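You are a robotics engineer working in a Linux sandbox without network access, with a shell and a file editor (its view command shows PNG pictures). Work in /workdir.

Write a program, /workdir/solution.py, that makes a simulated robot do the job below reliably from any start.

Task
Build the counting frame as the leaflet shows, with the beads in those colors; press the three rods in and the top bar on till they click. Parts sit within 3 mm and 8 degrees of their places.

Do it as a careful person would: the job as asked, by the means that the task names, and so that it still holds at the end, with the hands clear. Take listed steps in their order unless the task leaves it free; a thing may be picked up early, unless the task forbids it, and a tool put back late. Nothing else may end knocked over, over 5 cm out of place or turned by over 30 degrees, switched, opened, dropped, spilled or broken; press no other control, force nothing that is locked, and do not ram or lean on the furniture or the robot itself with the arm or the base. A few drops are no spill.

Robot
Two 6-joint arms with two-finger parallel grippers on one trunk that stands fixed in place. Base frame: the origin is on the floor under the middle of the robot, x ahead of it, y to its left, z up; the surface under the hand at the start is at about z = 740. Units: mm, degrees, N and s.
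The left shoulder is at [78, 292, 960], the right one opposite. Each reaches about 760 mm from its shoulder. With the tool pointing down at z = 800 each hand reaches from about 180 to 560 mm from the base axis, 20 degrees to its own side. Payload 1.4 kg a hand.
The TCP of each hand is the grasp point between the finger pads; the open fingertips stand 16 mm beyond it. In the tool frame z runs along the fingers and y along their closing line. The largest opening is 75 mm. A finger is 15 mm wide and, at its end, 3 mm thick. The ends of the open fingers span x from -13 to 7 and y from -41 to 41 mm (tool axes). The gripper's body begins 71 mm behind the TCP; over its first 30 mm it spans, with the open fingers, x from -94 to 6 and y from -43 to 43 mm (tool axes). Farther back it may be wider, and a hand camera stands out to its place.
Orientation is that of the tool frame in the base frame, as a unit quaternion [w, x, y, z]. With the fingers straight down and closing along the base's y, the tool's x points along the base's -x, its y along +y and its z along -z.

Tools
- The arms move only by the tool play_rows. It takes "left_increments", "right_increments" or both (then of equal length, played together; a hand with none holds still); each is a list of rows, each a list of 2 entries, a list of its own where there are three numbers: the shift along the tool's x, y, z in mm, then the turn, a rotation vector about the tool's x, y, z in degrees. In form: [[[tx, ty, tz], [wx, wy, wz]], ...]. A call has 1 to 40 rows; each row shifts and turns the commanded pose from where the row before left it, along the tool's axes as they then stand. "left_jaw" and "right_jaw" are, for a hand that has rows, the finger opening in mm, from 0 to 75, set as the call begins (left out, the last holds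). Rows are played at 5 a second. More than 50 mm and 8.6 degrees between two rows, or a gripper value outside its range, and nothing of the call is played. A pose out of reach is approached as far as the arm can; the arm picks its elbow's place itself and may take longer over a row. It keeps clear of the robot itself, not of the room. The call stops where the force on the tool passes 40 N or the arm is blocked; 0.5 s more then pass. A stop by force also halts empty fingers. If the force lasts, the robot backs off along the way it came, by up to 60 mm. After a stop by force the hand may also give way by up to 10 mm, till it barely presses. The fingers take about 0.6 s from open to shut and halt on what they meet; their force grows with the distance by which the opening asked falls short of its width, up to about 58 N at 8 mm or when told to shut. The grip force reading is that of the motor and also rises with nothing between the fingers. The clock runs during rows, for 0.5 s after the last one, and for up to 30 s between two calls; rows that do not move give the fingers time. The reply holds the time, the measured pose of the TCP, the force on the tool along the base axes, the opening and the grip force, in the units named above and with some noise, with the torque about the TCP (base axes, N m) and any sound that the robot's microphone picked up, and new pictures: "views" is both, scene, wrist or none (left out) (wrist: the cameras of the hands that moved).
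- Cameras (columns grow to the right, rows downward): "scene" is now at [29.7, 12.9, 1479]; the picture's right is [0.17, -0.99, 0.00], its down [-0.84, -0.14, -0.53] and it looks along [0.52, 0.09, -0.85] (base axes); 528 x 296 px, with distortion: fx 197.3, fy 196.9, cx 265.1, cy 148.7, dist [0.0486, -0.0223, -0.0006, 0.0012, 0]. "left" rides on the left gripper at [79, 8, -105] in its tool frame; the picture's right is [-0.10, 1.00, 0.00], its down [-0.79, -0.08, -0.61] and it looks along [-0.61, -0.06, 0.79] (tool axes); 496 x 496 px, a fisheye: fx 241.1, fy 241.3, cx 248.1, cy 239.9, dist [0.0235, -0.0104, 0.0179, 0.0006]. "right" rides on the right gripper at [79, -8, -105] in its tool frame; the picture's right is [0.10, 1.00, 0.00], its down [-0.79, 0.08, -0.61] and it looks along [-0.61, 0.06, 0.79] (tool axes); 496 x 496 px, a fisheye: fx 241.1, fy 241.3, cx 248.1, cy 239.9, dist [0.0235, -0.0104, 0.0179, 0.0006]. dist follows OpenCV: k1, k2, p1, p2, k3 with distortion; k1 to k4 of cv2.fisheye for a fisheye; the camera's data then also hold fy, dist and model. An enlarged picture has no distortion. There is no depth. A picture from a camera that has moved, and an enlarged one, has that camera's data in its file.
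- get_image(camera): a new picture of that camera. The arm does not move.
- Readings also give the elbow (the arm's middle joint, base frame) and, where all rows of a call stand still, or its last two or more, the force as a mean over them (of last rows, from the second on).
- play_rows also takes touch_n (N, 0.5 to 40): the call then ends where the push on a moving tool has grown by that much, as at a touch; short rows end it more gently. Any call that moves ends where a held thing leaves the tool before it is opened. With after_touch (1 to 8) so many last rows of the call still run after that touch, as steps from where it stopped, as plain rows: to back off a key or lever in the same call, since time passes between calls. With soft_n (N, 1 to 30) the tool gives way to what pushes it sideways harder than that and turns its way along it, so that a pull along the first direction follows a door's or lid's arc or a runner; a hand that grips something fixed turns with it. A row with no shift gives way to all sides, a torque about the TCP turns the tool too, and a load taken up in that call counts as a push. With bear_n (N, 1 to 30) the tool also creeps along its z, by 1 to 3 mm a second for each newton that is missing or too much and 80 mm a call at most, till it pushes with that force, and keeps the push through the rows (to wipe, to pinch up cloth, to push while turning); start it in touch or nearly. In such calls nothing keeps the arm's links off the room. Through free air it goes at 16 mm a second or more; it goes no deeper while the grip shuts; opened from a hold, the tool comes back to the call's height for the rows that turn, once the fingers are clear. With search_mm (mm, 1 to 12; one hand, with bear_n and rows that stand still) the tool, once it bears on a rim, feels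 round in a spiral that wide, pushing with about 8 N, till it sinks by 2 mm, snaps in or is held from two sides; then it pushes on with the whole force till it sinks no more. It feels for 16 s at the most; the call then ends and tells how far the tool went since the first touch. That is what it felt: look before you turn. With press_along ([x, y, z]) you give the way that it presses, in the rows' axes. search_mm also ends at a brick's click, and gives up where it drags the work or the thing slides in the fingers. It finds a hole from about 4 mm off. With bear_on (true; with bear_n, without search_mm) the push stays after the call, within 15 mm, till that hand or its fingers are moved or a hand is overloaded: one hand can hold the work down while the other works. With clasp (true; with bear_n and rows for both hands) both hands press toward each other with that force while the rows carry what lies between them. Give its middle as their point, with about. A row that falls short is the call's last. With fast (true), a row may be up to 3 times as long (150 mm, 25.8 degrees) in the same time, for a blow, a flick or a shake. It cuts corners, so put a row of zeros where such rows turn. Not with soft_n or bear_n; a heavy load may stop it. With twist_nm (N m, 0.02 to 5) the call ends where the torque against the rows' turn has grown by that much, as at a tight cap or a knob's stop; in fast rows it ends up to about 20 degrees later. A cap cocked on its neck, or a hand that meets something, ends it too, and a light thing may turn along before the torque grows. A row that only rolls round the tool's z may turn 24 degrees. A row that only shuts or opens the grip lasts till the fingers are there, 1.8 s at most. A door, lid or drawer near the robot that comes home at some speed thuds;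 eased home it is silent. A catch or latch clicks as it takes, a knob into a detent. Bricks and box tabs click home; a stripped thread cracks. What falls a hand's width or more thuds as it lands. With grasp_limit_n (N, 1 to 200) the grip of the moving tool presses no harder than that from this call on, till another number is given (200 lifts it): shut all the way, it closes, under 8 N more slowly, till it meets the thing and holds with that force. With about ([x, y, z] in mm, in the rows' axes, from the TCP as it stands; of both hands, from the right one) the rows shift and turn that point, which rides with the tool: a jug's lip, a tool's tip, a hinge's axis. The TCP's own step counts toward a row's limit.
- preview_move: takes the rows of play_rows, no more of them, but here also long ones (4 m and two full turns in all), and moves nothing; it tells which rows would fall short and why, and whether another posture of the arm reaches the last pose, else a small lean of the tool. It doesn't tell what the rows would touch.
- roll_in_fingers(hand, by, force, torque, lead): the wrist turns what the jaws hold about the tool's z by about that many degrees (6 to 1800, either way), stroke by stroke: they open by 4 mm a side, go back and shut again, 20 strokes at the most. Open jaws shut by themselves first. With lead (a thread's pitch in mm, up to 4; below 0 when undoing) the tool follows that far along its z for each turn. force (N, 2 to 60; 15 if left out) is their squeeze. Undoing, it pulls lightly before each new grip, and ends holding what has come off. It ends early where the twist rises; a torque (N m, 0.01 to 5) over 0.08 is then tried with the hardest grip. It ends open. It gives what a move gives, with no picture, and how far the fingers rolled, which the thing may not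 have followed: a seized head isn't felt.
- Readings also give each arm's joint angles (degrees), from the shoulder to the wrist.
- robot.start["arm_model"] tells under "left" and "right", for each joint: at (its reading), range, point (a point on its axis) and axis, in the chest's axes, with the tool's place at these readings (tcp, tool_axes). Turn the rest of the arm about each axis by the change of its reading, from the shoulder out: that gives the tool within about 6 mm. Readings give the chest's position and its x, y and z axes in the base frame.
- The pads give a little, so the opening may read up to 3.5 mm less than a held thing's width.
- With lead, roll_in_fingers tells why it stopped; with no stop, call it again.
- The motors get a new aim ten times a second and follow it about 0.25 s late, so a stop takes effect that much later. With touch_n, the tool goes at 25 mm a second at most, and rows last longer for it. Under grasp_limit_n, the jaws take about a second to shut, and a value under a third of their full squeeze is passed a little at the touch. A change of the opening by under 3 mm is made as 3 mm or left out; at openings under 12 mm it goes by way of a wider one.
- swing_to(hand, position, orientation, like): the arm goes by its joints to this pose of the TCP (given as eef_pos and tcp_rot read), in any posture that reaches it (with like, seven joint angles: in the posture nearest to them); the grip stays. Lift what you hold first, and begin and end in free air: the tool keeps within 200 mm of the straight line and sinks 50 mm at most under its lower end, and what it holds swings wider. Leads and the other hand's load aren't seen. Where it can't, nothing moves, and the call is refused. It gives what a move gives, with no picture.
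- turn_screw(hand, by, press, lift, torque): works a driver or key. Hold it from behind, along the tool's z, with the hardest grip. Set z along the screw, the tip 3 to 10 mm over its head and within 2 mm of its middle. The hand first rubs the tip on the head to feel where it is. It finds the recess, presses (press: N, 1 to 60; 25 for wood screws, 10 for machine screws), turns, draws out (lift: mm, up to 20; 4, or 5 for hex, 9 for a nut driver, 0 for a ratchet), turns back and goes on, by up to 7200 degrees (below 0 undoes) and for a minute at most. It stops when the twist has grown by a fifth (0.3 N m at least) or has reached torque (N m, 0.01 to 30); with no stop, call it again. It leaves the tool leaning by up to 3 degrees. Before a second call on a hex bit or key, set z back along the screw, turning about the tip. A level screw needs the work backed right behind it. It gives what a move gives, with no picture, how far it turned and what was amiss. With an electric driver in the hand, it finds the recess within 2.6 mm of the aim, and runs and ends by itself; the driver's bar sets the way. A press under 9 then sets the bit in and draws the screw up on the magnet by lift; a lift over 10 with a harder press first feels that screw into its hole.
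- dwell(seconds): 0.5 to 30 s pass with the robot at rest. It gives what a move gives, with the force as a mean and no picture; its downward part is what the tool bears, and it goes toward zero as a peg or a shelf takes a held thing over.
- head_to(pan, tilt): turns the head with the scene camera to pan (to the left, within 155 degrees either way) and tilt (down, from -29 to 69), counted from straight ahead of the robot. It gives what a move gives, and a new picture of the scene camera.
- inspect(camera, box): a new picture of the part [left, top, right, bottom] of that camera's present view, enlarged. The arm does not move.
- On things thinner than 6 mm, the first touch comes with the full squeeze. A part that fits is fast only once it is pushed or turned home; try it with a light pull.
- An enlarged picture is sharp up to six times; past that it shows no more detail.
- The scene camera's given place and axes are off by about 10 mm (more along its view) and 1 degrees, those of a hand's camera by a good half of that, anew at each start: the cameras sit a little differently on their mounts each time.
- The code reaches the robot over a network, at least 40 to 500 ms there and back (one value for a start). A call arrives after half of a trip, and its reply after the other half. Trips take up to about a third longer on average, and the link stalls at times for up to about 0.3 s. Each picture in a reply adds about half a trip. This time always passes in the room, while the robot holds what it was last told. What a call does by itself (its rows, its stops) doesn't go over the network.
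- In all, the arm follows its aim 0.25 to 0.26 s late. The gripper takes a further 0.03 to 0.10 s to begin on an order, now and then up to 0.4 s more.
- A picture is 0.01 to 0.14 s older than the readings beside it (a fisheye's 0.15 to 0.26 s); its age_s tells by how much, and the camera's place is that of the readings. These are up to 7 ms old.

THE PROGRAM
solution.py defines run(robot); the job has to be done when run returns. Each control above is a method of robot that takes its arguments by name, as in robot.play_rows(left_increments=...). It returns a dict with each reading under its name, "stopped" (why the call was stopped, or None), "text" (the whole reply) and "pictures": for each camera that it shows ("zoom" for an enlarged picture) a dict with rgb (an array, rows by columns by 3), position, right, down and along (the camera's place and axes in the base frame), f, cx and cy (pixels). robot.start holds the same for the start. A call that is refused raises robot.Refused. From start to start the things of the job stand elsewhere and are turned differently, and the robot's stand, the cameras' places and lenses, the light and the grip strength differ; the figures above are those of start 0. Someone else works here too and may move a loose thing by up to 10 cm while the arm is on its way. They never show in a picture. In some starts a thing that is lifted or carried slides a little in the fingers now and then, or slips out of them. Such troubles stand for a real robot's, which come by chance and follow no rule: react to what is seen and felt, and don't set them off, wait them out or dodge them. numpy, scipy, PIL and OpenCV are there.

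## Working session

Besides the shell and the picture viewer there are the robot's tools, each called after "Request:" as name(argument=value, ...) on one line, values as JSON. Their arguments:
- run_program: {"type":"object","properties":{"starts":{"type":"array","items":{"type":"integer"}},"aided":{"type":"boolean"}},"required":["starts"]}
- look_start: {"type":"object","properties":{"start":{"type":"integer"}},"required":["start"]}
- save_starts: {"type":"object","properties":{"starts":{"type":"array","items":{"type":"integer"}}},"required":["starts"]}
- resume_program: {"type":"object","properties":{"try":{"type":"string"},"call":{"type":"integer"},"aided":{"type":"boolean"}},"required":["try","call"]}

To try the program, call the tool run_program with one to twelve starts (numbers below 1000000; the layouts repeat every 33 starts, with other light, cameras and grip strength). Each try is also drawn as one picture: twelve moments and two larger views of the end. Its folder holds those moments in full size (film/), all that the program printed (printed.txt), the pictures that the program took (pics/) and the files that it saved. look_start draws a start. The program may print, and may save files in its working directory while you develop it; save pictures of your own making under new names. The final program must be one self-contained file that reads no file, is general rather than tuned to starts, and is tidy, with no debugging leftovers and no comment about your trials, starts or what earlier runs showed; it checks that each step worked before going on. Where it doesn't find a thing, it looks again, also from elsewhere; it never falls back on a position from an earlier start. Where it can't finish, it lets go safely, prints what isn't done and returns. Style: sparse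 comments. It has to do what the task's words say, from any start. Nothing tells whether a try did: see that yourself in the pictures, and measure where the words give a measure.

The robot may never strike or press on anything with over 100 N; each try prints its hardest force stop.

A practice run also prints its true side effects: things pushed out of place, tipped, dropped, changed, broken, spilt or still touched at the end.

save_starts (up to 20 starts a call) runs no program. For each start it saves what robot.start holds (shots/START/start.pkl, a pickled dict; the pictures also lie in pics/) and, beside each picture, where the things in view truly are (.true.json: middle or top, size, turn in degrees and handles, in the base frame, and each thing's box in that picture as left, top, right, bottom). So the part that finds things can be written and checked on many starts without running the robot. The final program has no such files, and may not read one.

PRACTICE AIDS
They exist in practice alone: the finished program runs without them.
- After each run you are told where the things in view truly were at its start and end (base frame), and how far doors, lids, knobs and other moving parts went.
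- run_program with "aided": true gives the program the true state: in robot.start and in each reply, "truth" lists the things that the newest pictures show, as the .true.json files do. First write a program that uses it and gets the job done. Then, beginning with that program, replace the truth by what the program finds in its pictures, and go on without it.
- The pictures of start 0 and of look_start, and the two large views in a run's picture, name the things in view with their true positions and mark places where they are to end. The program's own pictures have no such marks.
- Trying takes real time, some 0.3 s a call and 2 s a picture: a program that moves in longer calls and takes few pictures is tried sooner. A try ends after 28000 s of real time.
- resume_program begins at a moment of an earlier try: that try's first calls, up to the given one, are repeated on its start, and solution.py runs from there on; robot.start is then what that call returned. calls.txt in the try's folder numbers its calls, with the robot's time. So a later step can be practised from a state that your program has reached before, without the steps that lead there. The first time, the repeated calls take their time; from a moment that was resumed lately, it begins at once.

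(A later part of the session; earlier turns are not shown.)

```bash
cd /workdir; cat src/g_plan.py
```

```text
# ---------------------------------------------------------------- keeping clear

SLAB_FRONT, SLAB_HEIGHTS = 172.0, (775.0, 875.0)


class Body:
    """A hand and its load, each solid with the room that it is to keep."""

    def __init__(self, arm, gap, load=None, grip=None):
        solids, margins = list(hand_solids(arm.name, round(gap))), [1.5, 2.5, 4] * 2 + [6] * 5
        floors = [0, 2, 4] * 2 + [5] * 5
        if load is not None:
            solids += [Solid(carry(grip, s.points)) for s in load.model.solids]
        extra = [5] * (len(solids) - len(margins))
        self.normals = np.vstack([s.normals for s in solids])
        self.offsets = np.concatenate([s.offsets - m for s, m in zip(solids, margins + extra)])
        self.starts = np.cumsum([0] + [len(s.offsets) for s in solids[:-1]])
        self.points = np.vstack([s.points for s in solids])
        self.floors = np.concatenate([np.full(len(s.points), f) for s, f in zip(solids, floors + extra)])

    def room(self, T, balls, tips=0.0):
        """The least room to spare with the tool at T; the fingertips are given so much more."""
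        corners = carry(T, self.points)
        room = min(40.0, (corners[:, 2] - TABLE - np.where(self.floors, self.floors, -tips)).min())
        x, y, z = corners.T
        room = min(room, np.max([x - SLAB_FRONT, SLAB_HEIGHTS[0] - z, z - SLAB_HEIGHTS[1]], 0).min(),
                   norm([x - 60, np.abs(y) - 300, z - 960], axis=0).min() - 80)
        near = balls[((balls[:, :3] > corners.min(0) - 30) & (balls[:, :3] < corners.max(0) + 30)).all(1)]
        if len(near):
            out = (near[:, :3] - T[:3, 3]) @ (T[:3, :3] @ self.normals.T) + self.offsets
            room = min(room, (np.maximum.reduceat(out, self.starts, 1).min(1) - near[:, 3]).min())
        return room


def forearm_room(hand, q, balls):
    """The room left by the forearm, the wrist's link and the wrist's outer motor."""
    _, elbow, wrist, hub = chain(hand, q)[1]
    out = spin(2, -SIDE[hand] * q[0]) @ spin(1, q[1:4].sum() - 180)[:, 0]
    limbs = ((elbow, wrist, 58), (wrist, hub, 50), (hub, hub + 85 * out, 48))
    near = balls[balls[:, 2] > min(b[2] for _, b, _ in limbs) - 100, :3]
    room = 40.0
    for a, b, r in limbs if len(near) else ():
        s = np.clip((near - a) @ (b - a) / norm(b - a) ** 2, 0, 1)
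        room = min(room, norm(near - a - s[:, None] * (b - a), axis=1).min() - r - 6)
    return room


def within_reach(arm, T):
    for _ in range(25):
        q, spare = arm.joints(T)
        if spare > 2:
            return T
        T = shifted(T, (6 if q[2] < 100 else -6) * unit((60, 300 * SIDE[arm.name], T[2, 3]) - T[:3, 3]))
    return None


def sweep(hand, stops, pace):
    """Joint angles through these stops, so many mm apart at the tool."""
    path = []
    for a, b in zip(stops, stops[1:]):
        poses = [chain(hand, a + (b - a) * s)[0] for s in (0, 0.25, 0.5, 0.75, 1)]
        steps = np.array([step_of(inv(A) @ B) for A, B in zip(poses, poses[1:])])
        n = int(4 * max(norm(steps[:, :3], axis=1).max() / pace,
                        norm(steps[:, 3:], axis=1).max() / min(7.5, pace / 3))) + 1
        path += [a + (b - a) * (i + 1) / n for i in range(n)]
    return path


def route(arm, goal, body, balls):
    """Stops (joint angles) of a low, clear way to the goal, and the room along it."""
    start, name = arm.pose, arm.name
    ends = np.array([start[:3, 3], goal[:3, 3]])
    rooms = np.array([body.room(T, balls) for T in (start, goal)])

    def ways():
        yield []
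        for top in TABLE + np.array([70, 110, 150, 190, 230, 270, 330]):
            lifts = [raised(T, top - T[2, 3]) for T in (start, goal) if T[2, 3] < top]
            yield from ([T] for T in lifts)
            yield from [lifts] * (len(lifts) == 2)
            for back in (50, 120):
                yield [shifted(raised(T, max(0, top - T[2, 3])), -back * unit(T[:3, 2] * (1, 1, 0)))
                       for T in (start, goal)]
        rng = np.random.default_rng(0)
        for _ in range(60):
            yield [shifted(T, rng.uniform((-110, -90, 0), (40, 90, 200))) for T in (start, goal)]

    best = (-np.inf, None)
    for vias in ways():
        vias = [within_reach(arm, T) for T in vias]
        if any(T is None for T in vias):
            continue
        stops, least = [solve(name, T)[0] for T in [start] + vias + [goal]], np.inf
        for q in sweep(name, stops, 14):
            T = chain(name, q)[0]
            wanted = min(14, (rooms + 0.2 * norm(ends - T[:3, 3], axis=1)).min() - 1.5)
            least = min(least, min(body.room(T, balls), forearm_room(name, q, balls)) - wanted)
            if least < best[0]:
                break
        if least > best[0]:
            best = (least, stops)
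        if least >= 0:
            break
    return best[1], best[0]


# ---------------------------------------------------------------- ways to take and put

WIDTH = {"bead": 34.0, "beam": 28.0, "bar": 28.0, "rod": 12.0, "foot": 20.0}
OPEN = {"bead": 48.0, "beam": 42.0, "bar": 42.0, "rod": 30.0, "foot": 40.0}
TILTS = (0, 10, 20, 28, 35, 40, 44, 48, 51)
ROD_TOP = ROD_FOOT + ROD
ROD_END = np.array([0, 0, -ROD / 2])
LEAN = 15.0
MAKESHIFT = 20.0  # the cost of a grip that only serves to lay a part nearer


def tool_at(point, yaw, tilt, pad):
    R = tool_turn(yaw, tilt)
    return frame(point - R @ pad, R)


def table_grasp(point, yaw, tilt):
    """The tool's pose with the fingertips on both sides of a part's middle, just over what it lies on."""
    s, c = np.sin(np.radians(tilt)), np.cos(np.radians(tilt))
    x, corner = 6 * s - 1, 7.8 if tilt > 0 else -4.1
    return tool_at(point, yaw, tilt, (x, 0, 16 - (min(point[2] - TABLE, 8.5) - 2.5 - (corner - x) * s) / c))


def cost_at(arm, body, balls, poses, tips=0.0):
    """What it costs an arm to be at these poses, in reach, posture and room."""
    costs = []
    for T in poses:
        q, spare = arm.joints(T, 2)
        if spare < 0:
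            return np.inf
        costs.append(3 * np.exp(-spare / 8) + ((q[4] - 90) / 70) ** 2 + (q[5] / 130) ** 2
                     + max(0, q[2] - 140) / 10)
    room = forearm_room(arm.name, q, balls)
    for T in poses:
        room = min(room, body.room(T, balls, tips))
        if room < 0:
            return np.inf
    return max(costs) + 4 * np.exp(-room / 2.5)


class Hold:
    """A way to take a thing: the tool's pose in the thing's frame, and where it comes from."""

    def __init__(self, arm, thing, T, away, key, cost):
        self.arm, self.thing, self.away, self.key, self.cost = arm, thing, away, key, cost
        self.G = inv(thing.pose) @ T

    def tool(self, share=0.0):
        return shifted(self.thing.pose @ self.G, share * self.away)


def grasps(thing, finely):
    """Tool poses round a thing, each with its way in, what is alike for putting, and a cost."""
    T = thing.pose
    if thing.shape == "bead" and lean_of(T) > 14:
        for side, tilt in itertools.product((0, 180, 12, 192, -12, 168), (-35, -25, -15) + TILTS):
            tool = table_grasp(T[:3, 3], heading_of(T[:3, 2]) + side, tilt)
            yield tool, 48 * UP, (side, tilt), 1 + abs(wrap(side, 180)) / 12
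    elif thing.shape == "bead" and finely:
        for yaw, tilt, back in itertools.product(range(-90, 91, 3), range(30, 55, 2), (0, 14)):
            ahead = spin(2, yaw)[:, 0]
            tool = shifted(table_grasp(T[:3, 3], yaw, tilt), (finely - 1) * (UP / 2 - 3 * ahead))
            yield tool, 28 * UP - back * ahead, tilt, 1 + MAKESHIFT * (finely > 1)
    elif thing.shape == "bead":
        for yaw, tilt in itertools.product(range(-135, 136, 10), (-15,) + TILTS):
            yield table_grasp(T[:3, 3], yaw, tilt), 42 * UP, tilt, ((tilt - 20) / 35) ** 2
    elif thing.kind == "foot":
        for x, yaw, tilt, z in itertools.product((-POST_X, POST_X), range(-90, 91, 10), (45, 55, 62), (55, 70, 85)):
            tool = tool_at(carry(T, (x, 0, z)), yaw, tilt, (0, 0, 7))
            yield tool, 25 * UP - 60 * spin(2, yaw)[:, 0], x, (z - 55) / 15
    elif thing.kind != "rod":
        for side, tilt, off in itertools.product((0, 180), (-15,) + TILTS[:-1], (0, 21, -21, 61)):
            yaw = yaw_of(T) + side
            tool = table_grasp(T[:3, 3] - off * spin(2, yaw)[:, 0], yaw, tilt)
            blinding = off < 0 and tilt >= 40
            yield tool, 45 * UP, (tilt, off), ((tilt - 10) / 40) ** 2 + abs(off) / 25 + MAKESHIFT * blinding
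    elif lean_of(T) < 20:
        for yaw, tilt, z in itertools.product(range(-100, 101, 10), (35, 45, 55), (80, 92, 104)):
            tool = tool_at(carry(T, (0, 0, z - RACK_FLOOR - ROD / 2)), yaw, tilt, (-3, 0, 4))
            yield tool, 25 * UP - 60 * spin(2, yaw)[:, 0], (tilt, z), ((tilt - 45) / 20) ** 2 + (z - 80) / 20
    else:
        for side, tilt, off in itertools.product((0, 180), (-35, -28, -15) + TILTS, (-12, 5, 18)):
            yaw = heading_of(T[:3, 2]) + side
            yield table_grasp(carry(T, (0, 0, off)), yaw, tilt), 42 * UP, (side, tilt, off), abs(off - 5) / 30


def holds(arms, thing, balls, finely=0):
    found = []
    for arm in arms:
        body = Body(arm, OPEN[thing.shape])
        for T, away, key, cost in grasps(thing, finely):
            path = [T, shifted(T, 0.4 * away), shifted(T, away)] + [raised(T, 35)] * (thing.kind == "rod")
            found.append(Hold(arm, thing, T, away, key, cost + cost_at(arm, body, balls, path[::-1], 12)))
    found = sorted((h for h in found if h.cost < np.inf), key=lambda h: h.cost)
    return found if found or finely > 3 or thing.shape != "bead" else holds(arms, thing, balls, finely + 1)


def entry(thing, seat):
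    """How far over its seat a part first meets the frame."""
    top = {"rod": PLATE, "bead": ROD_TOP}.get(thing.shape, POST_TOP)
    return top + half_height(thing.kind) - seat[2, 3]


def leaning(T, lean):
    """A rod at T with its top leant by so many degrees, as a level vector, about its lower end."""
    end = carry(T, ROD_END)
    return frame(end, turn(np.cross(UP, lean))) @ shifted(T, -end)


def backed(T):
    return shifted(T, -45 * unit(T[:3, 2] * (1, 1, 0)))


def rod_leans(arm, T, balls):
    """Leans for a rod at T that are clear of the frame, best across the plane of the arm."""
    heading = -SIDE[arm.name] * arm.joints(frame(T[:3, 3], DOWN))[0][0]
    for off, side in itertools.product((0, 15, -15, 30, -30), (90, -90)):
        lean = LEAN * spin(2, heading + side + off)[:, 0]
        rod = np.vstack([carry(leaning(T, lean * s), MODELS["rod"].balls[4:, :3]) for s in (0.6, 0.85, 1.1)])
        if (norm(rod[:, None] - balls[:, :3], axis=2) - balls[:, 3]).min() > 8:
            yield lean, abs(off) / 25


def best_put(arm, thing, G, seat, foot, balls):
    """The cost, the part's turn, and its height at release (for a rod, its lean) at a seat."""
    body, top, best = Body(arm, WIDTH[thing.shape] + 6), entry(thing, seat), (np.inf, -1, 0)
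    leans = list(rod_leans(arm, raised(foot @ seat, top), balls)) if thing.kind == "rod" else []
    most = {"bead": top - 20, "beam": 20}.get(thing.shape, 0)
    for yaw in range(0, 360, 180 if thing.shape in ("beam", "bar") else 10):
        T = foot @ seat @ flat(0, 0, 0, yaw)
        poses = [raised(T, z) @ G for z in (top + 14, (top + most) / 2, most)]
        if thing.kind == "rod":
            poses.append(backed(T @ G))
        cost = cost_at(arm, body, balls, poses)
        if cost >= best[0]:
            continue
        for lean, extra in leans:
            leant = [leaning(raised(T, z), lean * s) @ G for z, s in ((top + 10, 1), (top, 1), (top, 0.5))]
            best = min(best, (max(cost, cost_at(arm, body, balls, leant)) + extra, yaw, tuple(lean)))
        for z in [] if thing.kind == "rod" else list(np.arange(most, 1, -8)) + [0]:
            cost = max(cost, cost_at(arm, body, balls, [raised(T, z) @ G]))
            if cost >= best[0]:
                break
            fall = max(0, z - 40) / 25 + max(0, z - 72) / 5 if thing.shape == "bead" else z / 10
            best = min(best, (cost + fall, yaw, z))
    return best


def best_lay(arm, thing, G, spot, balls):
    """The cost of laying a part at this spot of the table, and its pose there, aslant if need be."""
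    body, best = Body(arm, OPEN[thing.shape]), (np.inf, spot)
    slants = {"bead": (0, 180, 25, -25, 205, 155), "rod": (0, 12, -12, 22, -22)}.get(thing.shape, (0,))
    for slant, yaw in itertools.product(slants, range(0, 360, 15 if thing.shape == "bead" else 180)):
        cost = abs(wrap(slant, 180)) / 12
        if cost < best[0]:
            T = resting(thing.kind, spot @ flat(0, 0, 0, yaw) @ frame(R=turn(slant * G[:3, 1])))
            cost += cost_at(arm, body, balls, [raised(T, z) @ G for z in (40, 15, 2)], 12)
            best = (cost, T) if cost < best[0] else best
    return best


def plan(arms, things, seat, foot, balls_without, puts):
    """The best hold by which one of these things can be brought straight to a seat."""
    best = (np.inf, None)
    for thing in things:
        balls = balls_without(thing)
        for hold in holds(arms, thing, balls):
            if hold.cost >= min(best[0], MAKESHIFT):
                break
            key = (hold.arm, hold.key, thing.shape == "bead" or thing)
            if key not in puts:
                puts[key] = best_put(hold.arm, thing, hold.G, seat, foot, balls)[0]
            if hold.cost + puts[key] < best[0]:
                best = (hold.cost + puts[key], hold)
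    return best


# ---------------------------------------------------------------- ways to pull things nearer

GYRATION = 85.0


def dragged(T, point, by):
    """The poses that a thing at T goes through as this point of it is pulled over the table."""
    n = int(norm(by) / 12) + 1
    for _ in range(n):
        lever = np.cross(UP, T[:3, :3] @ point) / GYRATION
        move = np.linalg.solve(np.eye(3) + np.outer(lever, lever), by / n)
        T = frame(T[:3, 3] + move, spin(2, np.degrees(lever @ move / GYRATION)) @ T[:3, :3])
        yield T


def room_on_table(thing, poses, balls):
    """The least level room between a thing at these poses and what else lies there."""
    low = balls[balls[:, 2] < TABLE + 40]
    P = np.vstack([thing.model.balls_at(T) for T in poses])
    P = P[P[:, 2] < TABLE + 40]
    far, i = cKDTree(low[:, :2]).query(P[:, :2])
    return (far - low[i, 3] - P[:, 3]).min()


def hooks(thing, yaw, tilt):
    """Points of a part, in a hole or past its far edge, where a fingertip can catch it."""
    if thing.shape == "bead" and lean_of(thing.pose) > 14:
        return [tuple((20 * spin(2, yaw)[:, 0] + 6 * UP) @ thing.pose[:3, :3])]
    if thing.kind == "bar":
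        across = spin(2, yaw)[:, 0] @ thing.pose[:3, 1]
        y = 17 * np.sign(across) + 11.5 * np.tan(np.radians(tilt)) * across
        return [(x, y, -3) for x in (-65, 0, 65) if abs(across) > 0.8]
    return [(x, 0, half_height(thing.kind) - 7) for x in ((-POST_X, 0, POST_X) if thing.kind == "beam" else (0,))]


def hook_holds(arms, thing, balls):
    """For each point that a fingertip can catch, the ways to do so and their headings."""
    found = {}
    for arm in arms:
        shut = Body(arm, 0)
        for yaw, tilt, roll in itertools.product(range(-90, 91, 6), range(30, 59, 4), (0, -35, 35, -70, 70)):
            R = tool_turn(yaw, tilt) @ spin(2, roll)
            for point in hooks(thing, yaw, tilt):
                T = frame(carry(thing.pose, point) - R @ (7.8, -2.8 * np.sign(roll), 16), R)
                cost = cost_at(arm, shut, balls, [raised(T, 25), T], 12) + abs(roll) / 70
                if cost < np.inf:
                    found.setdefault(round(point[0] / 50), []).append(Hold(arm, thing, T, 25 * UP, (yaw, point), cost))
    return [sorted(options, key=lambda hold: hold.cost) for options in found.values()]


def best_rake(arms, thing, balls, ground):
    """A hold for the shut fingertips, a pull and the part's pose after it, to where it can be taken."""
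    found, stand_in, shut = [], Thing(thing.kind, Belief()), {arm: Body(arm, 0) for arm in arms}
    near = min(8, room_on_table(thing, [thing.pose], balls) - 2)
    lengths, aside = ((30, 60), 25) if thing.kind == "bar" else ((20, 40, 60, 85, 115, 150), 80)
    for options, length, way in itertools.product(hook_holds(arms, thing, balls), lengths, range(-105, 106, 15)):
        by = -length * spin(2, way)[:, 0]
        poses = list(dragged(thing.pose, options[0].key[1], by))
        if room_on_table(thing, poses, balls) < near or norm(ground - poses[-1][:2, 3], axis=1).min() > 15:
            continue
        for hold in [hold for hold in options if abs(hold.key[0] - way) < aside][:25]:
            path = [shifted(hold.tool(), s * by) for s in (0.25, 0.5, 0.75, 1)]
            cost = max(hold.cost, cost_at(hold.arm, shut[hold.arm], balls, path, 12))
            if cost < np.inf:
                gain = by @ unit((60, 300 * SIDE[hold.arm.name], TABLE) - thing.pose[:3, 3])
                found.append((cost + abs(hold.key[0] - way) / 60 - gain / 30, hold, by, poses[-1]))
                break
    best = (np.inf, None)
    for cost, hold, by, T in sorted(found, key=lambda rake: rake[0])[:30]:
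        stand_in.put(T)
        then = min([h.cost for h in holds(arms, stand_in, balls)] + [12])
        if cost + then < best[0]:
            best = (cost + then, (hold, by, T))
        if then < 2.5:
            break
    return best[1]


def bar_reach(arms, foot):
    """The reach to spare where the long parts are held over the posts."""
    return max(arm.joints(tool_at(carry(foot, (0, 0, POST_TOP + 22)), yaw_of(foot) + side, tilt, (3, 0, 12)))[1]
               for arm in arms for side in (0, 180) for tilt in (10, 28, 40, 48))


def best_haul(arms, foot, balls):
    """A hold on a post, a pull and the foot's pose after it, that bring the frame within reach."""
    options = holds(arms, foot, np.vstack([balls, foot.model.balls_at(foot.pose)]))
    best = (np.inf, None)
    for hold in {(h.arm, h.key): h for h in options[::-1]}.values():
        for length, way in itertools.product((20, 32, 45), range(120, 241, 20)):
            by = length * spin(2, way)[:, 0]
            poses = list(dragged(foot.pose, (hold.key, 0, 0), by))
            path = [shifted(hold.tool(s), by) for s in (0, 1)]
            cost = (hold.cost + cost_at(hold.arm, Body(hold.arm, OPEN["foot"]), balls, path) + length / 30
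                    - min(bar_reach(arms, poses[-1]), 30) / 3 + max(0, 5 - room_on_table(foot, poses, balls)) / 3)
            if cost < best[0]:
                best = (cost, (hold, by, poses[-1]))
    return best[1]
```

```bash
cd /workdir; sed -n 1740,1905p solution.py
```

```text
    def search(self, found):
        """Looks with the hands' cameras at likely places, then all over, till enough is found."""
        places = [p for _, kind, p in sorted(self.hints, key=lambda hint: -hint[0]) if self.lost(kind)][:6]
        places += [t.last for t in self.lost() if t.last is not None]
        places += [(x, y, 0) for x in (640, 480, 320) for y in (-80, 100, -260, 280)]
        missing = len(self.lost())
        for x, y, _ in places:
            if found():
                break
            arm, T = self.lookout(np.array([x, y, TABLE + 8]))
            if arm:
                self.travel(arm, T, None if arm.held else 75)
                pic = self.photo(arm)
                for thing in self.in_view(pic)[:4]:
                    self.sight(arm, [pic], thing)
                self.find(arm, [pic])
        if len(self.lost()) < missing:
            self.park_both()
            self.map_clutter(self.photo(self.head))

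    def calibrate(self, arm):
        s = SIDE[arm.name]
        for i, (place, yaw, tilt) in enumerate(SIGHTINGS):
            self.travel(arm, frame(np.multiply(place, (1, s, 1)), tool_turn(yaw * s, tilt)), 75 if i < 2 else 36)
            pic = self.photo(arm)
            self.sight_fingers(arm, [pic])
            if i < 2:
                self.get_bearings(arm, pic)
            for thing in self.in_view(self.placed_picture(arm, pic), 360)[:9]:
                self.sight(arm, [pic], thing)

    def recover(self):
        """Backs out of tight places, sees what the hands still hold, and looks at it all anew."""
        for arm in self.arms:
            arm.wait()
            if arm.held and not arm.grips(arm.held):
                arm.held.lose()
                arm.held = None
            if arm.way_out:
                (T, gap), arm.way_out = arm.way_out, None
                if not arm.held:
                    arm.wait(jaw=gap)
                arm.line(T)
            if arm.held:
                self.check_load(arm)
        self.survey()

    # ------------------------------------------------------------ taking and laying down

    def approach(self, hold, gap):
        """Brings the fingers to a thing, by sight."""
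        arm, thing = hold.arm, hold.thing.holder or hold.thing
        self.travel(arm, hold.tool(1), gap)
        arm.way_out = (hold.tool(1), gap)
        for _ in range(3):
            try:
                off = self.look(arm, thing, others=2)
            except Trouble:
                self.doubt(thing)
                self.find(arm, self.pics)
                raise
            arm.line(hold.tool(0.7), 8)
            if off < 2.5:
                break
        self.settle(arm, hold.tool(0.7), 5)
        arm.line(hold.tool(), 8)
        self.settle(arm, hold.tool(), 1.8)

    def grip(self, hold):
        hold.arm.wait(4, jaw=0)
        if not hold.arm.grips(hold.thing):
            hold.thing.lose()
            raise Trouble(f"the fingers missed the {hold.thing.kind} part")

    def take(self, hold):
        arm, thing = hold.arm, hold.thing
        self.approach(hold, OPEN[thing.shape])
        before = arm.pose
        self.grip(hold)
        own = inv(arm.pose) @ thing.pose
        y, z = np.array([0, 1, 0]), unit(own[:3, 2] * (1, 0, 1))
        thing.put(frame(own[:3, 3] * (1, 0, 1), np.c_[np.cross(y, z), y, z]), IN_HAND, arm)
        thing.loosen(np.multiply((0.5, 0, 0.5, 0, 0, 0), norm(arm.miss(before) @ before[:3, :3] * (1, 0, 1))))
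        arm.held, arm.tries = thing, 0
        arm.way_out = (raised(arm.pose, 42) if thing.kind == "rod" else shifted(arm.pose, hold.away), OPEN[thing.shape])
        self.back_out(arm)

    def back_out(self, arm):
        arm.line(arm.way_out[0], 10)
        arm.way_out = None

    def spots(self, arm, thing):
        """Poses where a thing could lie on the table clear of all else, the handiest first."""
        balls = self.balls(thing)
        others, ground = cKDTree(balls[balls[:, 2] < TABLE + 60, :2]), cKDTree(self.ground)
        found = []
        for x, y in self.ground[::7]:
            for yaw in (0,) if thing.shape == "bead" else range(0, 360 if thing.kind == "rod" else 180, 30):
                T = lying(thing.kind, x, y, yaw)
                P = carry(T, thing.model.balls[:, :3])[:, :2]
                room = others.query(P)[0].min()
                if room > 24 and ground.query(P)[0].max() < 8:
                    reach = np.hypot(x - 60, y - 300 * SIDE[arm.name])
                    found.append((abs(reach - 460) / 100 + abs(y) / 400 + 30 / min(room, 60), T))
        return [T for _, T in sorted(found, key=lambda pair: pair[0])]

    def lay_for(self, arm, thing, G, seat=None):
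        """A pose to lay a thing in with this grip, from where it can be brought to the seat."""
        balls, puts, tried = self.balls(thing), {}, []
        stand_in = Thing(thing.kind, Belief())
        for spot in self.spots(arm, thing):
            if any(norm((spot - T)[:3, 3]) < 30 and np.allclose(spot[:3, :3], T[:3, :3]) for T in tried):
                continue
            cost, T = best_lay(arm, thing, G, spot, balls)
            if cost < 5:
                stand_in.put(spot)
                if seat is None or plan(self.arms, [stand_in], seat, self.foot.pose, lambda _: balls, puts)[1]:
                    return T
                tried.append(spot)
                if len(tried) > 12:
                    break
        return None

    def lay_down(self, arm, T):
        thing = arm.held
        self.travel(arm, raised(T, 40) @ inv(thing.own))
        arm.way_out = (arm.pose, OPEN[thing.shape])
        self.check_load(arm)
        for other in self.in_view(self.pics[0])[:4]:
            self.sight(arm, self.pics, other)
        arm.line(raised(T, 10) @ inv(thing.own), 10)
        arm.line(raised(T, -1) @ inv(thing.own), 4)
        arm.wait(jaw=OPEN[thing.shape])
        thing.put(lying(thing.kind, *thing.pose[:2, 3], heading_of(T[:3, 2 * (thing.kind == "rod")])), SET_DOWN)
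        arm.held = None
        self.back_out(arm)

    def relay(self, things, seat):
        """Moves one of these things to where it is handier, if it can."""
        for thing in things:
            options = holds(self.arms, thing, self.balls(thing))
            for hold in list({(h.arm, h.key): h for h in options[::-1]}.values())[::-1][:6]:
                T = self.lay_for(hold.arm, thing, hold.G, seat)
                if T is not None:
                    self.take(hold)
                    self.lay_down(hold.arm, best_lay(hold.arm, thing, inv(thing.own), T, self.balls())[1])
                    return True
        return False

    def rake(self, things):
        """Pulls one of these things nearer with the shut fingertips, if it can."""
        for thing in things:
            choice = thing.kind != "rod" and best_rake(self.arms, thing, self.balls(thing), self.ground)
            if choice:
                (hold, by, T), arm = choice, choice[0].arm
                self.approach(hold, 0)
                arm.way_out = (shifted(hold.tool(1), by / 2), 0)
                pull = (shifted(hold.tool(), by), unit(by) - 3 * UP, int(norm(by) / 4))
                arm.press([(hold.tool(), -3 * UP, 4), pull], (7.8, 0, 16))
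                arm.way_out = (raised(arm.pose, 35), 0)
                self.back_out(arm)
                thing.lose()
                thing.last = T[:3, 3]
                self.find(arm, [self.photo(arm)])
                self.survey()
                return True
```

```bash
cd /workdir; cat off.py; ls shots | tr '\n' ' '; ls *.py | tr '\n' ' '; cat dev.py; cat mkres.py; cat diag2.py; nproc; free -g
```

```text
import sys,glob,json,pickle,time
import os
_fs=sorted(glob.glob('src/*.py'))
if os.environ.get('OLD'):
    exec(open('runs/'+os.environ['OLD']+'/solution.py').read());_fs=[f for f in _fs if f[4] in os.environ.get('NEW','')]
exec(''.join(open(f).read() for f in _fs))
np.set_printoptions(precision=1,suppress=True,linewidth=200)
def data(f):
    d=json.load(open(f[:-4]+'.json'));d['rgb']=cv2.imread(f)[...,::-1];return d
class Fake:
    class Refused(Exception): pass
    def __init__(s,run):
        s.n=int(run.split('start')[1].strip('/'));s.start=pickle.load(open(f'shots/{s.n%33}/start.pkl','rb'))
        s.files=sorted(glob.glob(run+'/pics/*.png'),key=lambda f:int(f.split('/')[-1].split('_')[0]));
        for f in s.files[:3]: s.start['pictures'][f[:-4].split('_')[-1]]=data(f)
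        s.files=s.files[4:]
    def get_image(s,camera): return {'pictures':{camera:data(s.files.pop(0))}}
    def inspect(s,camera,box): return {'pictures':{'zoom':data(s.files.pop(0))}}
def truth(n):
    th={}
    for f in glob.glob(f'shots/{n%33}/pics/*.true.json'):
        for t in json.load(open(f))['things']: th[(t['name'],tuple(t['centre']))]=t
    return list(th.values())
def paint(pic,sc=1): return cv2.resize((np.clip(pic.rgb*.6,0,1)*255).astype(np.uint8)[...,::-1],None,fx=sc,fy=sc,interpolation=cv2.INTER_CUBIC).copy()
def draw(img,pic,model,T,screens=(),sc=1,mm=1.2):
    P,uv,n,c=visible_edges(pic,model,T,screens)
    if len(P)<3: return img
    scale=np.maximum(mm*pic.f[0]/norm(carry(T,P),axis=1),2);o,w=find_edges(pic,uv,n,c,scale,scale.mean()/mm)[:2]
    for a,oo,ww,s in zip(uv,o,w,scale):
        ok=ww>.15 and abs(oo)<max(.9,.45*s)
        cv2.circle(img,tuple((((a+.5)*sc-.5)*16).astype(int)),14,(0,255,0) if ok else (255,0,255),-1,cv2.LINE_AA,4)
    return img
def note(*a): print(*a,end=' ')
class Pics:
    class Refused(Exception): pass
    def __init__(s,run,n):
        s.files=sorted(glob.glob(run+'/pics/*.png'),key=lambda f:int(f.split('/')[-1].split('_')[0]))[4:];s.n=n;s.log=[]
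    def get_image(s,camera): s.n+=1;return {'pictures':{camera:data(s.files[s.n-1])}}
    def inspect(s,camera,box): s.n+=1;return {'pictures':{'zoom':data(s.files[s.n-1])}}
def state(run,n,tag='look'):
    """the state before the look that took picture number n (0-based) or the last before"""
    fs=[f for f in sorted(glob.glob(f'{run}/st/p*_{tag}.pkl')) if int(f.split('/')[-1][1:4])<=n]
    job,tag,args=pickle.load(open(fs[-1],'rb'));job.robot=Pics(run,int(fs[-1].split('/')[-1][1:4]))
    for a in job.arms: a.robot=job.robot
    return job,args
def overlay(job,eye,pic,things,sc=1.5):
    img=paint(pic,sc)
    for t in things:
        T=job.relation(eye,pic,t)[0];draw(img,pic,t.model,T,job.screens(eye,pic,t,T),sc)
    return img
def sheet(ims,cols,f='tmp/m.png'):
    H=max(i.shape[0] for i in ims);W=max(i.shape[1] for i in ims);rows=(len(ims)+cols-1)//cols
    m=np.zeros((rows*H,cols*W,3),np.uint8)
    for k,i in enumerate(ims): m[k//cols*H:k//cols*H+i.shape[0],k%cols*W:k%cols*W+i.shape[1]]=i
    cv2.imwrite(f,m)
def readings(run):
    """for each picture, the last readings of both arms"""
    out=[];last={}
    for k,a,r in pickle.load(open(run+'/log.pkl','rb')):
        if k in('get_image','inspect'): out.append(dict(last))
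        else: last.update({k:v for k,v in r.items() if k!='heard'})
    return out
0 1 10 11 12 13 14 15 16 17 18 19 2 3 4 5 6 7 8 9 a_.py an1.py an10.py an11.py an12.py an13.py an14.py an15.py an16.py an17.py an18.py an2.py an20.py an21.py an22.py an23.py an24.py an25.py an26.py an27.py an28.py an29.py an3.py an30.py an31.py an32.py an4.py an40.py an41.py an42.py an43.py an44.py an5.py an50.py an51.py an52.py an53.py an54.py an55.py an56.py an57.py an58.py an59.py an6.py an60.py an61.py an62.py an63.py an64.py an65.py an66.py an67.py an68.py an69.py an7.py an70.py an71.py an72.py an73.py an74.py an75.py an76.py an77.py an8.py an9.py b2.py bench.py blind.py cal.py cmds.py dev.py diag1.py diag2.py dims.py dims2.py drop.py dry.py e1.py e10.py e2.py e3.py e4.py e5.py e6.py e7.py e8.py e9.py e_.py ed.py exp_cal.py explib.py fing.py fr.py inj.py kin.py kin0.py lg.py lint.py mkres.py mont.py near.py off.py pl.py pl2.py rep.py rods.py seats.py shares.py solution.py surv.py sv.py t1.py t2.py t3.py t4.py t5.py t6.py t7.py tr.py v.py v2.py v3.py v4.py xl.py 

import pickle,time,traceback
np.set_printoptions(precision=0,suppress=True,linewidth=200)
def note(*a): print(*a,end=' ')
def extra(r): return [l for l in r['text'].split('\n') if l and not l.startswith(('left','right','chest','head','t:','stop','heard: snap'))] or ''
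class Log:
    def __init__(s,robot): s.r=robot;s.n=0;s.start=robot.start;s.Refused=robot.Refused;s.log=[('start',{},{k:v for k,v in robot.start.items() if k!='pictures'})]
    def __getattr__(s,n):
        def f(**k):
            r=getattr(s.r,n)(**k);s.log.append((n,k,{a:b for a,b in r.items() if a!='pictures'}))
            s.n+=n in('get_image','inspect')
            if n=='play_rows' and extra(r): note('<'+' '.join(extra(r)).replace('heard: ','')+'>')
            return r
        return f
run0=run
def wrapped(robot): return robot
def run(robot):
    L=Log(wrapped(robot));t=time.time()
    try: run0(L)
    finally: pickle.dump(L.log,open('log.pkl','wb'))
# mkres.py STATE.pkl body.py : solution.py = src + dev + a pickled job state + body(job, robot), for resume_program
import sys,base64,zlib,subprocess
blob=base64.b64encode(zlib.compress(open(sys.argv[1],'rb').read(),9)).decode()
open('tmp/res.py','w').write('''
import base64,zlib,io
BLOB="%s"
class Un(pickle.Unpickler):
    def find_class(s,m,n): return globals()[n] if m=='__main__' else super().find_class(m,n)
def run0(robot):
    job=Un(io.BytesIO(zlib.decompress(base64.b64decode(BLOB)))).load()[0];job.robot=robot;job.pics=[]
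    for a in job.arms:
        a.robot=robot;lead=a.command-a.q;a.trail=[];a.take_in(robot.start);a.command=a.q+lead
    body(job,robot)
'''%blob+open(sys.argv[2]).read())
subprocess.run(['./build.sh','dev.py','tmp/res.py']);print(len(blob))
def body(job,robot):
    job.trouble=None
    for st in STAGES[15:]:
        ok=job.persist(job.do,st);note('|',st[0],ok)
        if not ok: break
    job.persist(job.withdraw)
2
               total        used        free      shared  buff/cache   available
Mem:               3           0           3           0           0           3
Swap:              0           0           0
```

```bash
cd /workdir; cat src/f_world.py
```

```text
# ---------------------------------------------------------------- what is where

BEADS = {"red": 4, "blue": 4, "green": 4, "yellow": 3}
BOXES = {"foot": ("tan", 200, 90, PLATE), "rack": ("brown", 124, 44, 20),
         "beam": ("white", 190, 28, 12), "bar": ("orange", 190, 32, 15), "rod": ("tan", ROD - FERRULE, 11, 6)}
FRESH = (40, 40, 0.4, 0.3, 0.3, 10)
TUMBLED = (40, 40, 4, 12, 12, 12)
FIXED = (0.01,) * 6
SET_DOWN = (4, 4, 0.4, 0.3, 0.3, 3)
IN_HAND, SLID, SWUNG = (2, 0.3, 2, 0.7, 3, 0.7), (6, 1, 6, 0, 10, 0), (20, 0, 25, 0, 30, 0)
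LEAFLET_SLOPE = 0.45
SCENE = block((190, 800), (-580, 460), (TABLE,))


def half_height(kind):
    return HALF_HEIGHT["bead" if kind in BEADS else kind]


def lying(kind, x, y, yaw=0.0):
    if kind == "rod":
        return frame((x, y, TABLE + 6), spin(2, yaw) @ spin(1, 90))
    return flat(x, y, TABLE + half_height(kind), yaw)


def resting(kind, T, level=TABLE):
    return raised(T, level - carry(T, MODELS[kind].solids[0].points)[:, 2].min())


def heading_of(v):
    return np.degrees(np.arctan2(v[1], v[0]))


def seat_for(kind, column=1, level=0):
    z = {"rod": ROD_FOOT + ROD / 2, "beam": SHOULDER + 6, "yellow": SHOULDER + 20,
         "bar": NECK + 8.5}.get(kind, PLATE + 8 + 16 * level)
    return frame(((column - 1) * PITCH, 0, z))


def slot(i):
    return frame(((i - 1) * RACK_PITCH, 0, RACK_FLOOR + ROD / 2))


class Thing:
    """A part with its pose in the base frame or in that of the hand or part that holds it."""

    def __init__(self, kind, belief):
        self.kind, self.belief, self.index = kind, belief, belief.add(np.ones(6))
        self.shape = "bead" if kind in BEADS else kind
        self.base = self.holder = self.last = None
        self.model, self.parts = MODELS.get(kind), []

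    def put(self, T, spread=FIXED, holder=None):
        holders = [h for h in (self.holder, holder) if isinstance(h, Thing)]
        self.base, self.holder = T, holder
        if self.kind == "rod":
            self.model = MODELS["rod" if holder else "loose rod"]
        self.belief.forget(self.index, FIXED)
        if T is not None:
            self.loosen(spread)
        for h in holders:
            h.parts = [t for t in h.parts if t is not self] + [self] * (h is holder)
            h.model = joined([(h.kind, np.eye(4))] + [(t.kind, t.base) for t in h.parts])

    def lose(self):
        self.last = self.pose[:3, 3]
        self.put(None)

    def loosen(self, spread):
        """Adds doubt: along the thing's own axes if it is held, else along those of the base."""
        R = np.kron(np.eye(2), np.eye(3) if self.holder else self.base[:3, :3])
        self.belief.P[np.ix_(self.index, self.index)] += R.T @ np.diag(np.square(spread)) @ R

    def slide(self, by):
        """Shifts it by a step along its own axes: in the plane of the pads if held, else lengthwise."""
        free = (1, 0, 1, 0, 1, 0) if self.holder else (1, 0, 0, 0, 0, 0)
        self.base = self.own @ step(by * free) @ inv(self.own) @ self.base
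        self.loosen(IN_HAND if self.holder else SET_DOWN)

    def pin(self, point, T, place, axes, most):
        """Learns that a point of it was at this place of a frame T, along these axes, if that is credible."""
        T = inv(T) @ self.own
        N, miss = T[axes, :3], (place - carry(T, point))[axes]
        note("pin" + ",".join(f"{v:.1f}" for v in miss)) #dbg
        if norm(miss) < most:
            self.belief.update(self.index, np.c_[N, np.radians(np.cross(point, N))] / 0.4, miss / 0.4)

    @property
    def own(self):
        return self.base @ step(self.belief.x[self.index])

    @property
    def pose(self):
        return self.holder.pose @ self.own if self.holder else self.own


class World:
    def __init__(self, robot):
        self.robot, self.belief = robot, Belief()
        self.head = Head(self.belief)
        self.arms = [Arm(name, robot, self.belief) for name in HANDS]
        kinds = list(BOXES) + ["rod"] * 2 + [c for c, n in BEADS.items() for _ in range(n)]
        self.things = [Thing(kind, self.belief) for kind in kinds]
        self.foot, self.rack = self.things[:2]
        self.fingers = Thing("fingers", self.belief)
        for i, rod in enumerate(t for t in self.things if t.kind == "rod"):
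            rod.put(slot(i), holder=self.rack)
        self.clutter, self.ground, self.hints, self.doubted = np.zeros((0, 4)), np.zeros((0, 2)), [], []

    def placed(self, kind=None):
        """What is known to be on the table itself."""
        return [t for t in self.things
                if t.base is not None and not t.holder and kind in (None, t.kind)]

    def lost(self, kind=None):
        return [t for t in self.things if t.base is None and kind in (None, t.kind)]

    def balls(self, *without):
        return np.vstack([t.model.balls_at(t.pose) for t in self.placed() if t not in without]
                         + [self.clutter])

    # ------------------------------------------------------------ looking

    def photo(self, eye, box=None):
        if box is None:
            data = self.robot.get_image(camera=eye.name)["pictures"][eye.name]
        else:
            data = self.robot.inspect(camera=eye.name, box=[int(v) for v in box])["pictures"]["zoom"]
        if eye.grey is None:
            eye.grey = grey_of(data["rgb"])
        return self.placed_picture(eye, Picture(data, eye.grey))

    def placed_picture(self, eye, pic):
        pic.pose = eye.camera(pic.read, self.belief.x[eye.index])
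        return pic

    def relation(self, eye, pic, thing):
        """A thing's pose in the camera's frame, and how that changes with the unknowns."""
        index, n = np.r_[eye.index, thing.index], len(eye.index)

        def seen(x):
            camera = eye.mount(x[:n]) if thing.holder is eye else eye.camera(pic.read, x[:n])
            return inv(camera) @ thing.base @ step(x[n:])

        x = self.belief.x[index]
        T = seen(x)
        J = [step_of(inv(T) @ seen(x + 0.01 * e)) / 0.01 for e in np.eye(len(x))]
        return T, np.transpose(J), index

    def screens(self, eye, pic, thing, T):
        """The solids that may hide a thing that lies at T in the camera's frame."""
        camera = self.placed_picture(eye, pic).pose
        groups = [(t.model.solids, inv(t.pose) @ camera, 0.8)
                  for t in self.placed() + [eye.held] if t and t is not thing]
        if eye is not self.head and thing is not self.fingers:
            groups.append((hand_solids(eye.name, round(eye.gap))[:7], eye.mount(self.belief.x[eye.index]), 0.8))
        aim, near = carry(T, thing.model.centre), []
        wide = np.arcsin(min(1.0, (thing.model.radius + 10) / norm(aim)))
        for solids, to_solid, margin in groups:
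            for solid in solids:
                c = carry(inv(to_solid), solid.centre)
                apart = np.arccos(np.clip(unit(c) @ unit(aim), -1, 1))
                if (apart < wide + np.arcsin(min(1.0, solid.radius / norm(c)))
                        and norm(c) - solid.radius < norm(aim) + thing.model.radius):
                    near.append((solid, to_solid, margin))
        return near

    def better_fit(self, eye, pics, thing, fit):
        """A long part also fits fairly well where it is not, as one hole off: tries it farther along."""
        if thing.kind not in ("foot", "rack", "beam", "bar") or fit.share > 0.92:
            return None
        starts = [(s * x, 0) for x in ((PITCH,) if thing is self.foot else (14, 28, PITCH, 58, 80)) for s in (-1, 1)]
        if thing.holder:
            starts += itertools.product((-20, -7, 0, 7, 20), (-11, 0, 11))
        poses = [fit.pose @ step((x, 0, 0, 0, pitch, 0)) for x, pitch in starts]
        fits = [Fit(pics, thing.model, T, np.diag([36, 2, 16, 1, 16, 1]), self.screens(eye, pics[0], thing, T))
                for T in poses]
        better = [f for f in fits if f.share > max(fit.share + 0.07, 0.6) and f.count > fit.count]
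        return max(better, key=lambda f: f.share * f.count, default=None)

    def sight(self, eye, pics, thing, least=0.5, restarts=0, slides=2):
        """Fits a thing about where it is believed to be and, if it is there, learns from that."""
        T, J, index = self.relation(eye, pics[0], thing)
        S = J @ self.belief.P[np.ix_(index, index)] @ J.T
        doubt = np.sqrt(np.diag(S))
        lever = 0 if thing.kind in BEADS else np.radians(norm(doubt[3:])) * thing.model.radius / 2
        reach = np.clip(2.5 * np.hypot(doubt[:3].max(), lever), 4, 14)
        cover = 4 * S + np.diag([0.5, 0.5, 0.5, 0.1, 0.1, 0.1])
        screens = self.screens(eye, pics[0], thing, T)
        fit = Fit(pics, thing.model, T, cover, screens, reach)
        for start in np.random.default_rng(0).multivariate_normal(np.zeros(6), cover / 2, restarts):
            if fit.share < 0.7:
                other = Fit(pics, thing.model, T, cover, screens, 0.6 * reach, start)
                fit = other if other.share > max(fit.share + 0.05, 0.6) else fit
        better = slides and self.better_fit(eye, pics, thing, fit)
        if better:
            note("SLIDE", thing.kind, step_of(inv(T) @ better.pose)[::2], f"p{self.robot.n}") #dbg
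            thing.slide(step_of(inv(T) @ better.pose))
            return self.sight(eye, pics, thing, least, restarts, slides - 1)
        if fit.share < least or fit.count < 12:
            return None
        W, r = fit.finding([0.2 + norm(T[:3, 3]) / 1000] * 3 + [1.0 if thing.kind in BEADS else 0.2] * 3)
        if self.belief.surprise(index, W @ J, r) > 40:
            return None
        self.belief.update(index, W @ J, r)
        return fit

    def sight_fingers(self, arm, pics):
        self.fingers.model = finger_model(arm.gap)
        self.fingers.put(np.eye(4), (0.3, 0.3, 0.3, 0.1, 0.1, 0.1), arm)
        return self.sight(arm, pics, self.fingers, 0.55, 40)

    def hidden(self, eye, pic, thing):
        T = self.relation(eye, pic, thing)[0]
        free, shown = (len(visible_edges(pic, thing.model, T, screens)[0])
                       for screens in ((), self.screens(eye, pic, thing, T)))
        return shown <= 0.6 * free

    def shows_seated(self, arm, pics, kind, seat):
        """Whether a part of this kind is at this seat of the frame; None if that can't be seen."""
        camera = self.placed_picture(arm, pics[0]).pose
        T = inv(camera) @ self.foot.pose @ seat
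        others = joined([("foot", np.eye(4))] + [(t.kind, t.base) for t in self.foot.parts
                                                 if not np.allclose(t.base, seat)])
        screens = [(solid, inv(self.foot.pose) @ camera, 0.3) for solid in others.solids]
        screens += [(solid, arm.mount(self.belief.x[arm.index]), 0.8)
                    for solid in hand_solids(arm.name, round(arm.gap))[:7]]
        if kind not in BEADS:
            fit = Fit(pics, MODELS[kind], T, np.diag(np.square([0.7, 0.7, 5, 1, 2, 0.5])), screens, 7)
            off = step_of(inv(T) @ fit.pose)
            if fit.share < .75 or abs(off[2]) + 1.4 * abs(off[4]) > 2: note(f"seat {fit.share:.2f}/{fit.count}", off[[2, 4]]) #dbg
            return fit.share > 0.5 and abs(off[2]) + 1.4 * abs(off[4]) < 3.5 if fit.count or fit.share else None
        toward = unit(inv(T)[:3, 3] * (1, 1, 0))
        P = carry(T, [17 * spin(2, a) @ toward + z * UP for a in (-10, 0, 10) for z in (-2, 0, 2)])
        for solid, to_solid, margin in screens:
            P = P[~solid.hides(to_solid[:3, 3], carry(to_solid, P), margin)] if len(P) else P
        uv = pics[-1].pixels(P)
        uv = uv[pics[-1].shows(uv)]
        if len(uv) < 5:
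            return None
        match = pics[-1].likeness(pics[-1].sample(uv[None]), kind).mean()
        if match < .8: note(f"seat {match:.2f}") #dbg
        return match > 0.45

    def in_view(self, pic, within=330):
        """The things that a picture shows, nearest first."""
        centres = [(carry(inv(pic.pose) @ t.pose, t.model.centre), t) for t in self.placed()]
        return [t for c, t in sorted(centres, key=lambda pair: norm(pair[0]))
                if 0 < c[2] and norm(c) < within and pic.shows(pic.pixels(c), 30)]

    def get_bearings(self, arm, pic):
        """Puts a rough idea of the camera's place right by the pattern of the beads."""
        view, pairs = TopView([self.placed_picture(arm, pic)]), []
        beads = [t for t in self.in_view(pic, 480) if t.kind in BEADS]
        spots = {c: view.discs(c) for c in BEADS}
        index, n = np.concatenate([arm.index] + [t.index for t in beads]), len(arm.index)
        for k, bead in enumerate(beads):
            T, J, _ = self.relation(arm, pic, bead)
            across = aligning(UP, unit(T[:3, 3]))[:, :2].T
            H = np.zeros((2, len(index)))
            H[:, :n], H[:, n + 6 * k:n + 6 * k + 6] = np.split(across @ T[:3, :3] @ J[:3] / 3, [n], 1)
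            for spot in spots[bead.kind]:
                ray = unit(carry(inv(pic.pose), spot[:3, 3]))
                pairs.append((k, H, across @ ray * norm(T[:3, 3]) / 3))
        if not pairs:
            return 0
        owner, H, r = (np.array(x) for x in zip(*pairs))
        P, best = self.belief.P[np.ix_(index, index)], (0, [])
        for first in range(len(pairs)):
            x, C, taken, score, i = np.zeros(len(index)), P, [], 0.0, first
            while True:
                S = H @ C @ H.transpose(0, 2, 1) + np.eye(2)
                miss = r - H @ x
                far = np.sum(miss * np.linalg.solve(S, miss[..., None])[..., 0], 1)
                far[np.isin(owner, owner[taken])] = np.inf
                i = far.argmin() if taken else i
                if far[i] > 12:
                    break
                K = C @ H[i].T @ np.linalg.inv(S[i])
                x, C = x + K @ miss[i], C - K @ H[i] @ C
                taken, score = taken + [i], score + 12 - far[i]
            best = max(best, (score, taken))
        if len(best[1]) >= 3:
            self.belief.update(index, np.vstack(H[best[1]]), np.concatenate(r[best[1]]))
        return len(best[1])

    # ------------------------------------------------------------ finding

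    def try_at(self, eye, pics, thing, T, spread):
        guess = inv(self.placed_picture(eye, pics[0]).pose) @ T
        tilt = max(2, spread[3])
        cover = np.diag(np.square([8, 8, 8, tilt + 2 * (thing.kind == "rod"), tilt, 4]))
        return Fit(pics, thing.model, guess, cover, self.screens(eye, pics[0], thing, guess), 9)

    def places_for(self, kind, view):
        if kind in BEADS:
            return view.discs(kind)
        colour, length, width, top = BOXES[kind]
        places = [lying(kind, x, y, yaw + half) for x, y, yaw in view.oblongs(colour, length, width, TABLE + top)
                  for half in ((0,) if kind in ("beam", "bar") else (0, 180))]
        if kind == "foot":
            return [shifted(T, (x, 0, 0)) for T in places for x in ((0, 12, 24) if self.foot.parts else (0,))]
        if kind != "rod":
            return places
        return ([T @ frame(-UP * z) for T in places for z in (0, 10)]
                + [rack.pose @ slot(i) for rack in self.placed("rack") for i in range(3)])

    def tumbles(self, kind, T, eye):
        """Other ways than flat at T in which a fallen part could lie, on the same line of sight."""
        if kind in BEADS:
            leans = [(lean, way) for lean in (35, 65) for way in range(0, 360, 60)]
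            leans += [(90, way) for way in range(0, 180, 30)]
            ways = [(resting(kind, frame(T[:3, 3], spin(2, way) @ spin(1, lean))), TUMBLED) for lean, way in leans]
        else:
            ways = [(raised(T, z), TUMBLED) for z in (5, 13)]
        ways += [(raised(T, z), FRESH) for z in (12, 17, PLATE)]
        return [(shifted(W, (eye - T[:3, 3]) * (1, 1, 0) * (W - T)[2, 3] / (eye[2] - T[2, 3])), spread)
                for W, spread in ways]

    def is_taken(self, T):
        return any(solid.distance(carry(inv(t.pose), T[:3, 3])) < (8 if t.kind in BEADS else 2)
                   for t in self.placed() for solid in t.model.solids)

    def is_near(self, T):
        """Whether a place is in or close to where the kit was laid out."""
        return not len(self.ground) or norm(self.ground - T[:2, 3], axis=1).min() < 130

    def candidates(self, eye, pics, view, kind):
        """Poses that a lost part may have, best first, with their spread, match, and whether it is sure."""
        lasts = [t.last for t in self.lost(kind) if t.last is not None]
        thing, found = self.lost(kind)[0], []
        for place in self.places_for(kind, view):
            far = min([norm(place[:2, 3] - p[:2]) for p in lasts], default=0)
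            doubted = eye is self.head and any(norm(place[:2, 3] - p[:2]) < 25 for p in self.doubted)
            ways = [(place, FRESH)]
            if lasts and far < 300 and eye is not self.head and kind not in ("foot", "rack"):
                ways += self.tumbles(kind, place, pics[0].pose[:3, 3])
            for T, spread in ways:
                fit = self.try_at(eye, pics, thing, T, spread)
                share = fit.share - (T is not place) * (0.06 + abs((pics[0].pose @ fit.pose - T)[2, 3]) / 200)
                sure = (share > 0.74 - len(thing.parts) / 200 and fit.count >= (18 if kind in BEADS else 40)
                        and not doubted and (kind != "rod" or lean_of(T) < 20 or shows_ferrule(pics, fit.pose)))
                if share > 0.4:
                    found.append((T, spread, share * fit.count**0.3 - max(0, far - 120) / 500, sure))
        return sorted(found, key=lambda candidate: -candidate[2])

    def find(self, eye, pics):
        """Looks anywhere on the table for the things that have no known place."""
        view = TopView([self.placed_picture(eye, pic) for pic in pics])
        for kind in filter(self.lost, [*BOXES, *BEADS]):
            self.placed_picture(eye, pics[0])
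            for T, spread, match, sure in self.candidates(eye, pics, view, kind):
                if self.is_taken(T) or not self.lost(kind):
                    continue
                thing = min(self.lost(kind), key=lambda t: 200 if t.last is None else norm(t.last[:2] - T[:2, 3]))
                if sure:
                    thing.put(T, spread)
                    if self.sight(eye, pics, thing, 0.6):
                        if thing.last is not None: note("found", kind, thing.pose[:3, 3].round(), round(lean_of(thing.pose))) #dbg
                        continue
                    thing.put(None)
                if eye is self.head and all(norm(T[:3, 3] - hint[2]) > 30 for hint in self.hints) and self.is_near(T):
                    self.hints.append((match, kind, T[:3, 3]))

    def doubt(self, thing):
        """Gives up a thing's place; only a hand's camera may find a part there again."""
        thing.lose()
        self.doubted.append(thing.last)

    def scene_pictures(self):
        whole = self.photo(self.head)
        uv = whole.project(SCENE)
        low, high = np.maximum(uv.min(0), 0), np.minimum(uv.max(0), whole.size)
        size = (high - low) / (3, 2)
        corners = [low + size * (i, j) for i in range(3) for j in range(2)]
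        return whole, [self.photo(self.head, np.r_[np.maximum(c - 3, 0), np.minimum(c + size + 3, whole.size)])
                       for c in corners]

    def map_clutter(self, whole):
        """Fills with balls all that the scene camera can't tell from standing on the table."""
        rgb = self.placed_picture(self.head, whole).rgb
        grid = block(np.arange(150, 900, 8), np.arange(-620, 621, 8), (TABLE,)).reshape(94, -1, 3)

        def at(image, z):
            uv = whole.project(grid + UP * z).astype(np.float32)
            return cv2.remap(image.astype(np.float32), uv, None, cv2.INTER_NEAREST)

        rgb = rgb / np.median(at(rgb, 0)[25:60, 45:110], (0, 1))
        s, v = cv2.cvtColor(rgb, cv2.COLOR_RGB2HSV)[..., 1], rgb[..., 0]
        odd = ((s > 0.36) | (v < 0.4) | (v > 1.2)).astype(np.uint8)
        known = [(carry(t.pose, solid.points), 4) for t in self.placed() for solid in t.model.solids]
        known += [(carry(arm.pose, solid.points), 18) for arm in self.arms for solid in hand_solids(arm.name, 75)]
        for points, rim in known:
            outline = cv2.convexHull(whole.project(points).round().astype(np.int32))
            cv2.fillConvexPoly(odd, outline, 0)
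            cv2.polylines(odd, [outline], True, 0, rim)
        bare = at((s < 0.33) & (v > 0.7) & (v < 1.2), 0) > 0
        odd = cv2.morphologyEx(odd, cv2.MORPH_CLOSE, np.ones((5, 5), np.uint8))
        odd = cv2.morphologyEx(odd, cv2.MORPH_OPEN, np.ones((2, 2), np.uint8))
        layers = np.arange(4, 330, 12)
        filled = np.logical_and.accumulate([at(odd, z) > 0 for z in layers]) & (np.cumsum(bare, 0) >= 4)
        leaflet = cv2.dilate(filled[17].astype(np.uint8), np.ones((15, 5), np.uint8))
        balls = []
        for z, here, above in zip(layers, filled, filled[1:]):
            inside = cv2.erode(here.astype(np.uint8), np.ones((3, 3), np.uint8)) > 0
            skin = here & ~(inside & above | (z > 40) & (np.cumsum(here, 0) > 6))
            balls.append(grid[skin] + UP * z + np.outer(leaflet[skin], (LEAFLET_SLOPE * z, 0, 0)))
        P = np.vstack(balls)
        self.clutter = np.c_[P, np.full(len(P), 6.0)]
        if len(self.placed()) > 10 and not len(self.ground):
            hull = ConvexHull(np.vstack([t.model.balls_at(t.pose)[:, :2] for t in self.placed()])).equations
            self.ground = grid[(grid[..., :2] @ hull[:, :2].T + hull[:, 2]).max(-1) < 0][:, :2]
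```

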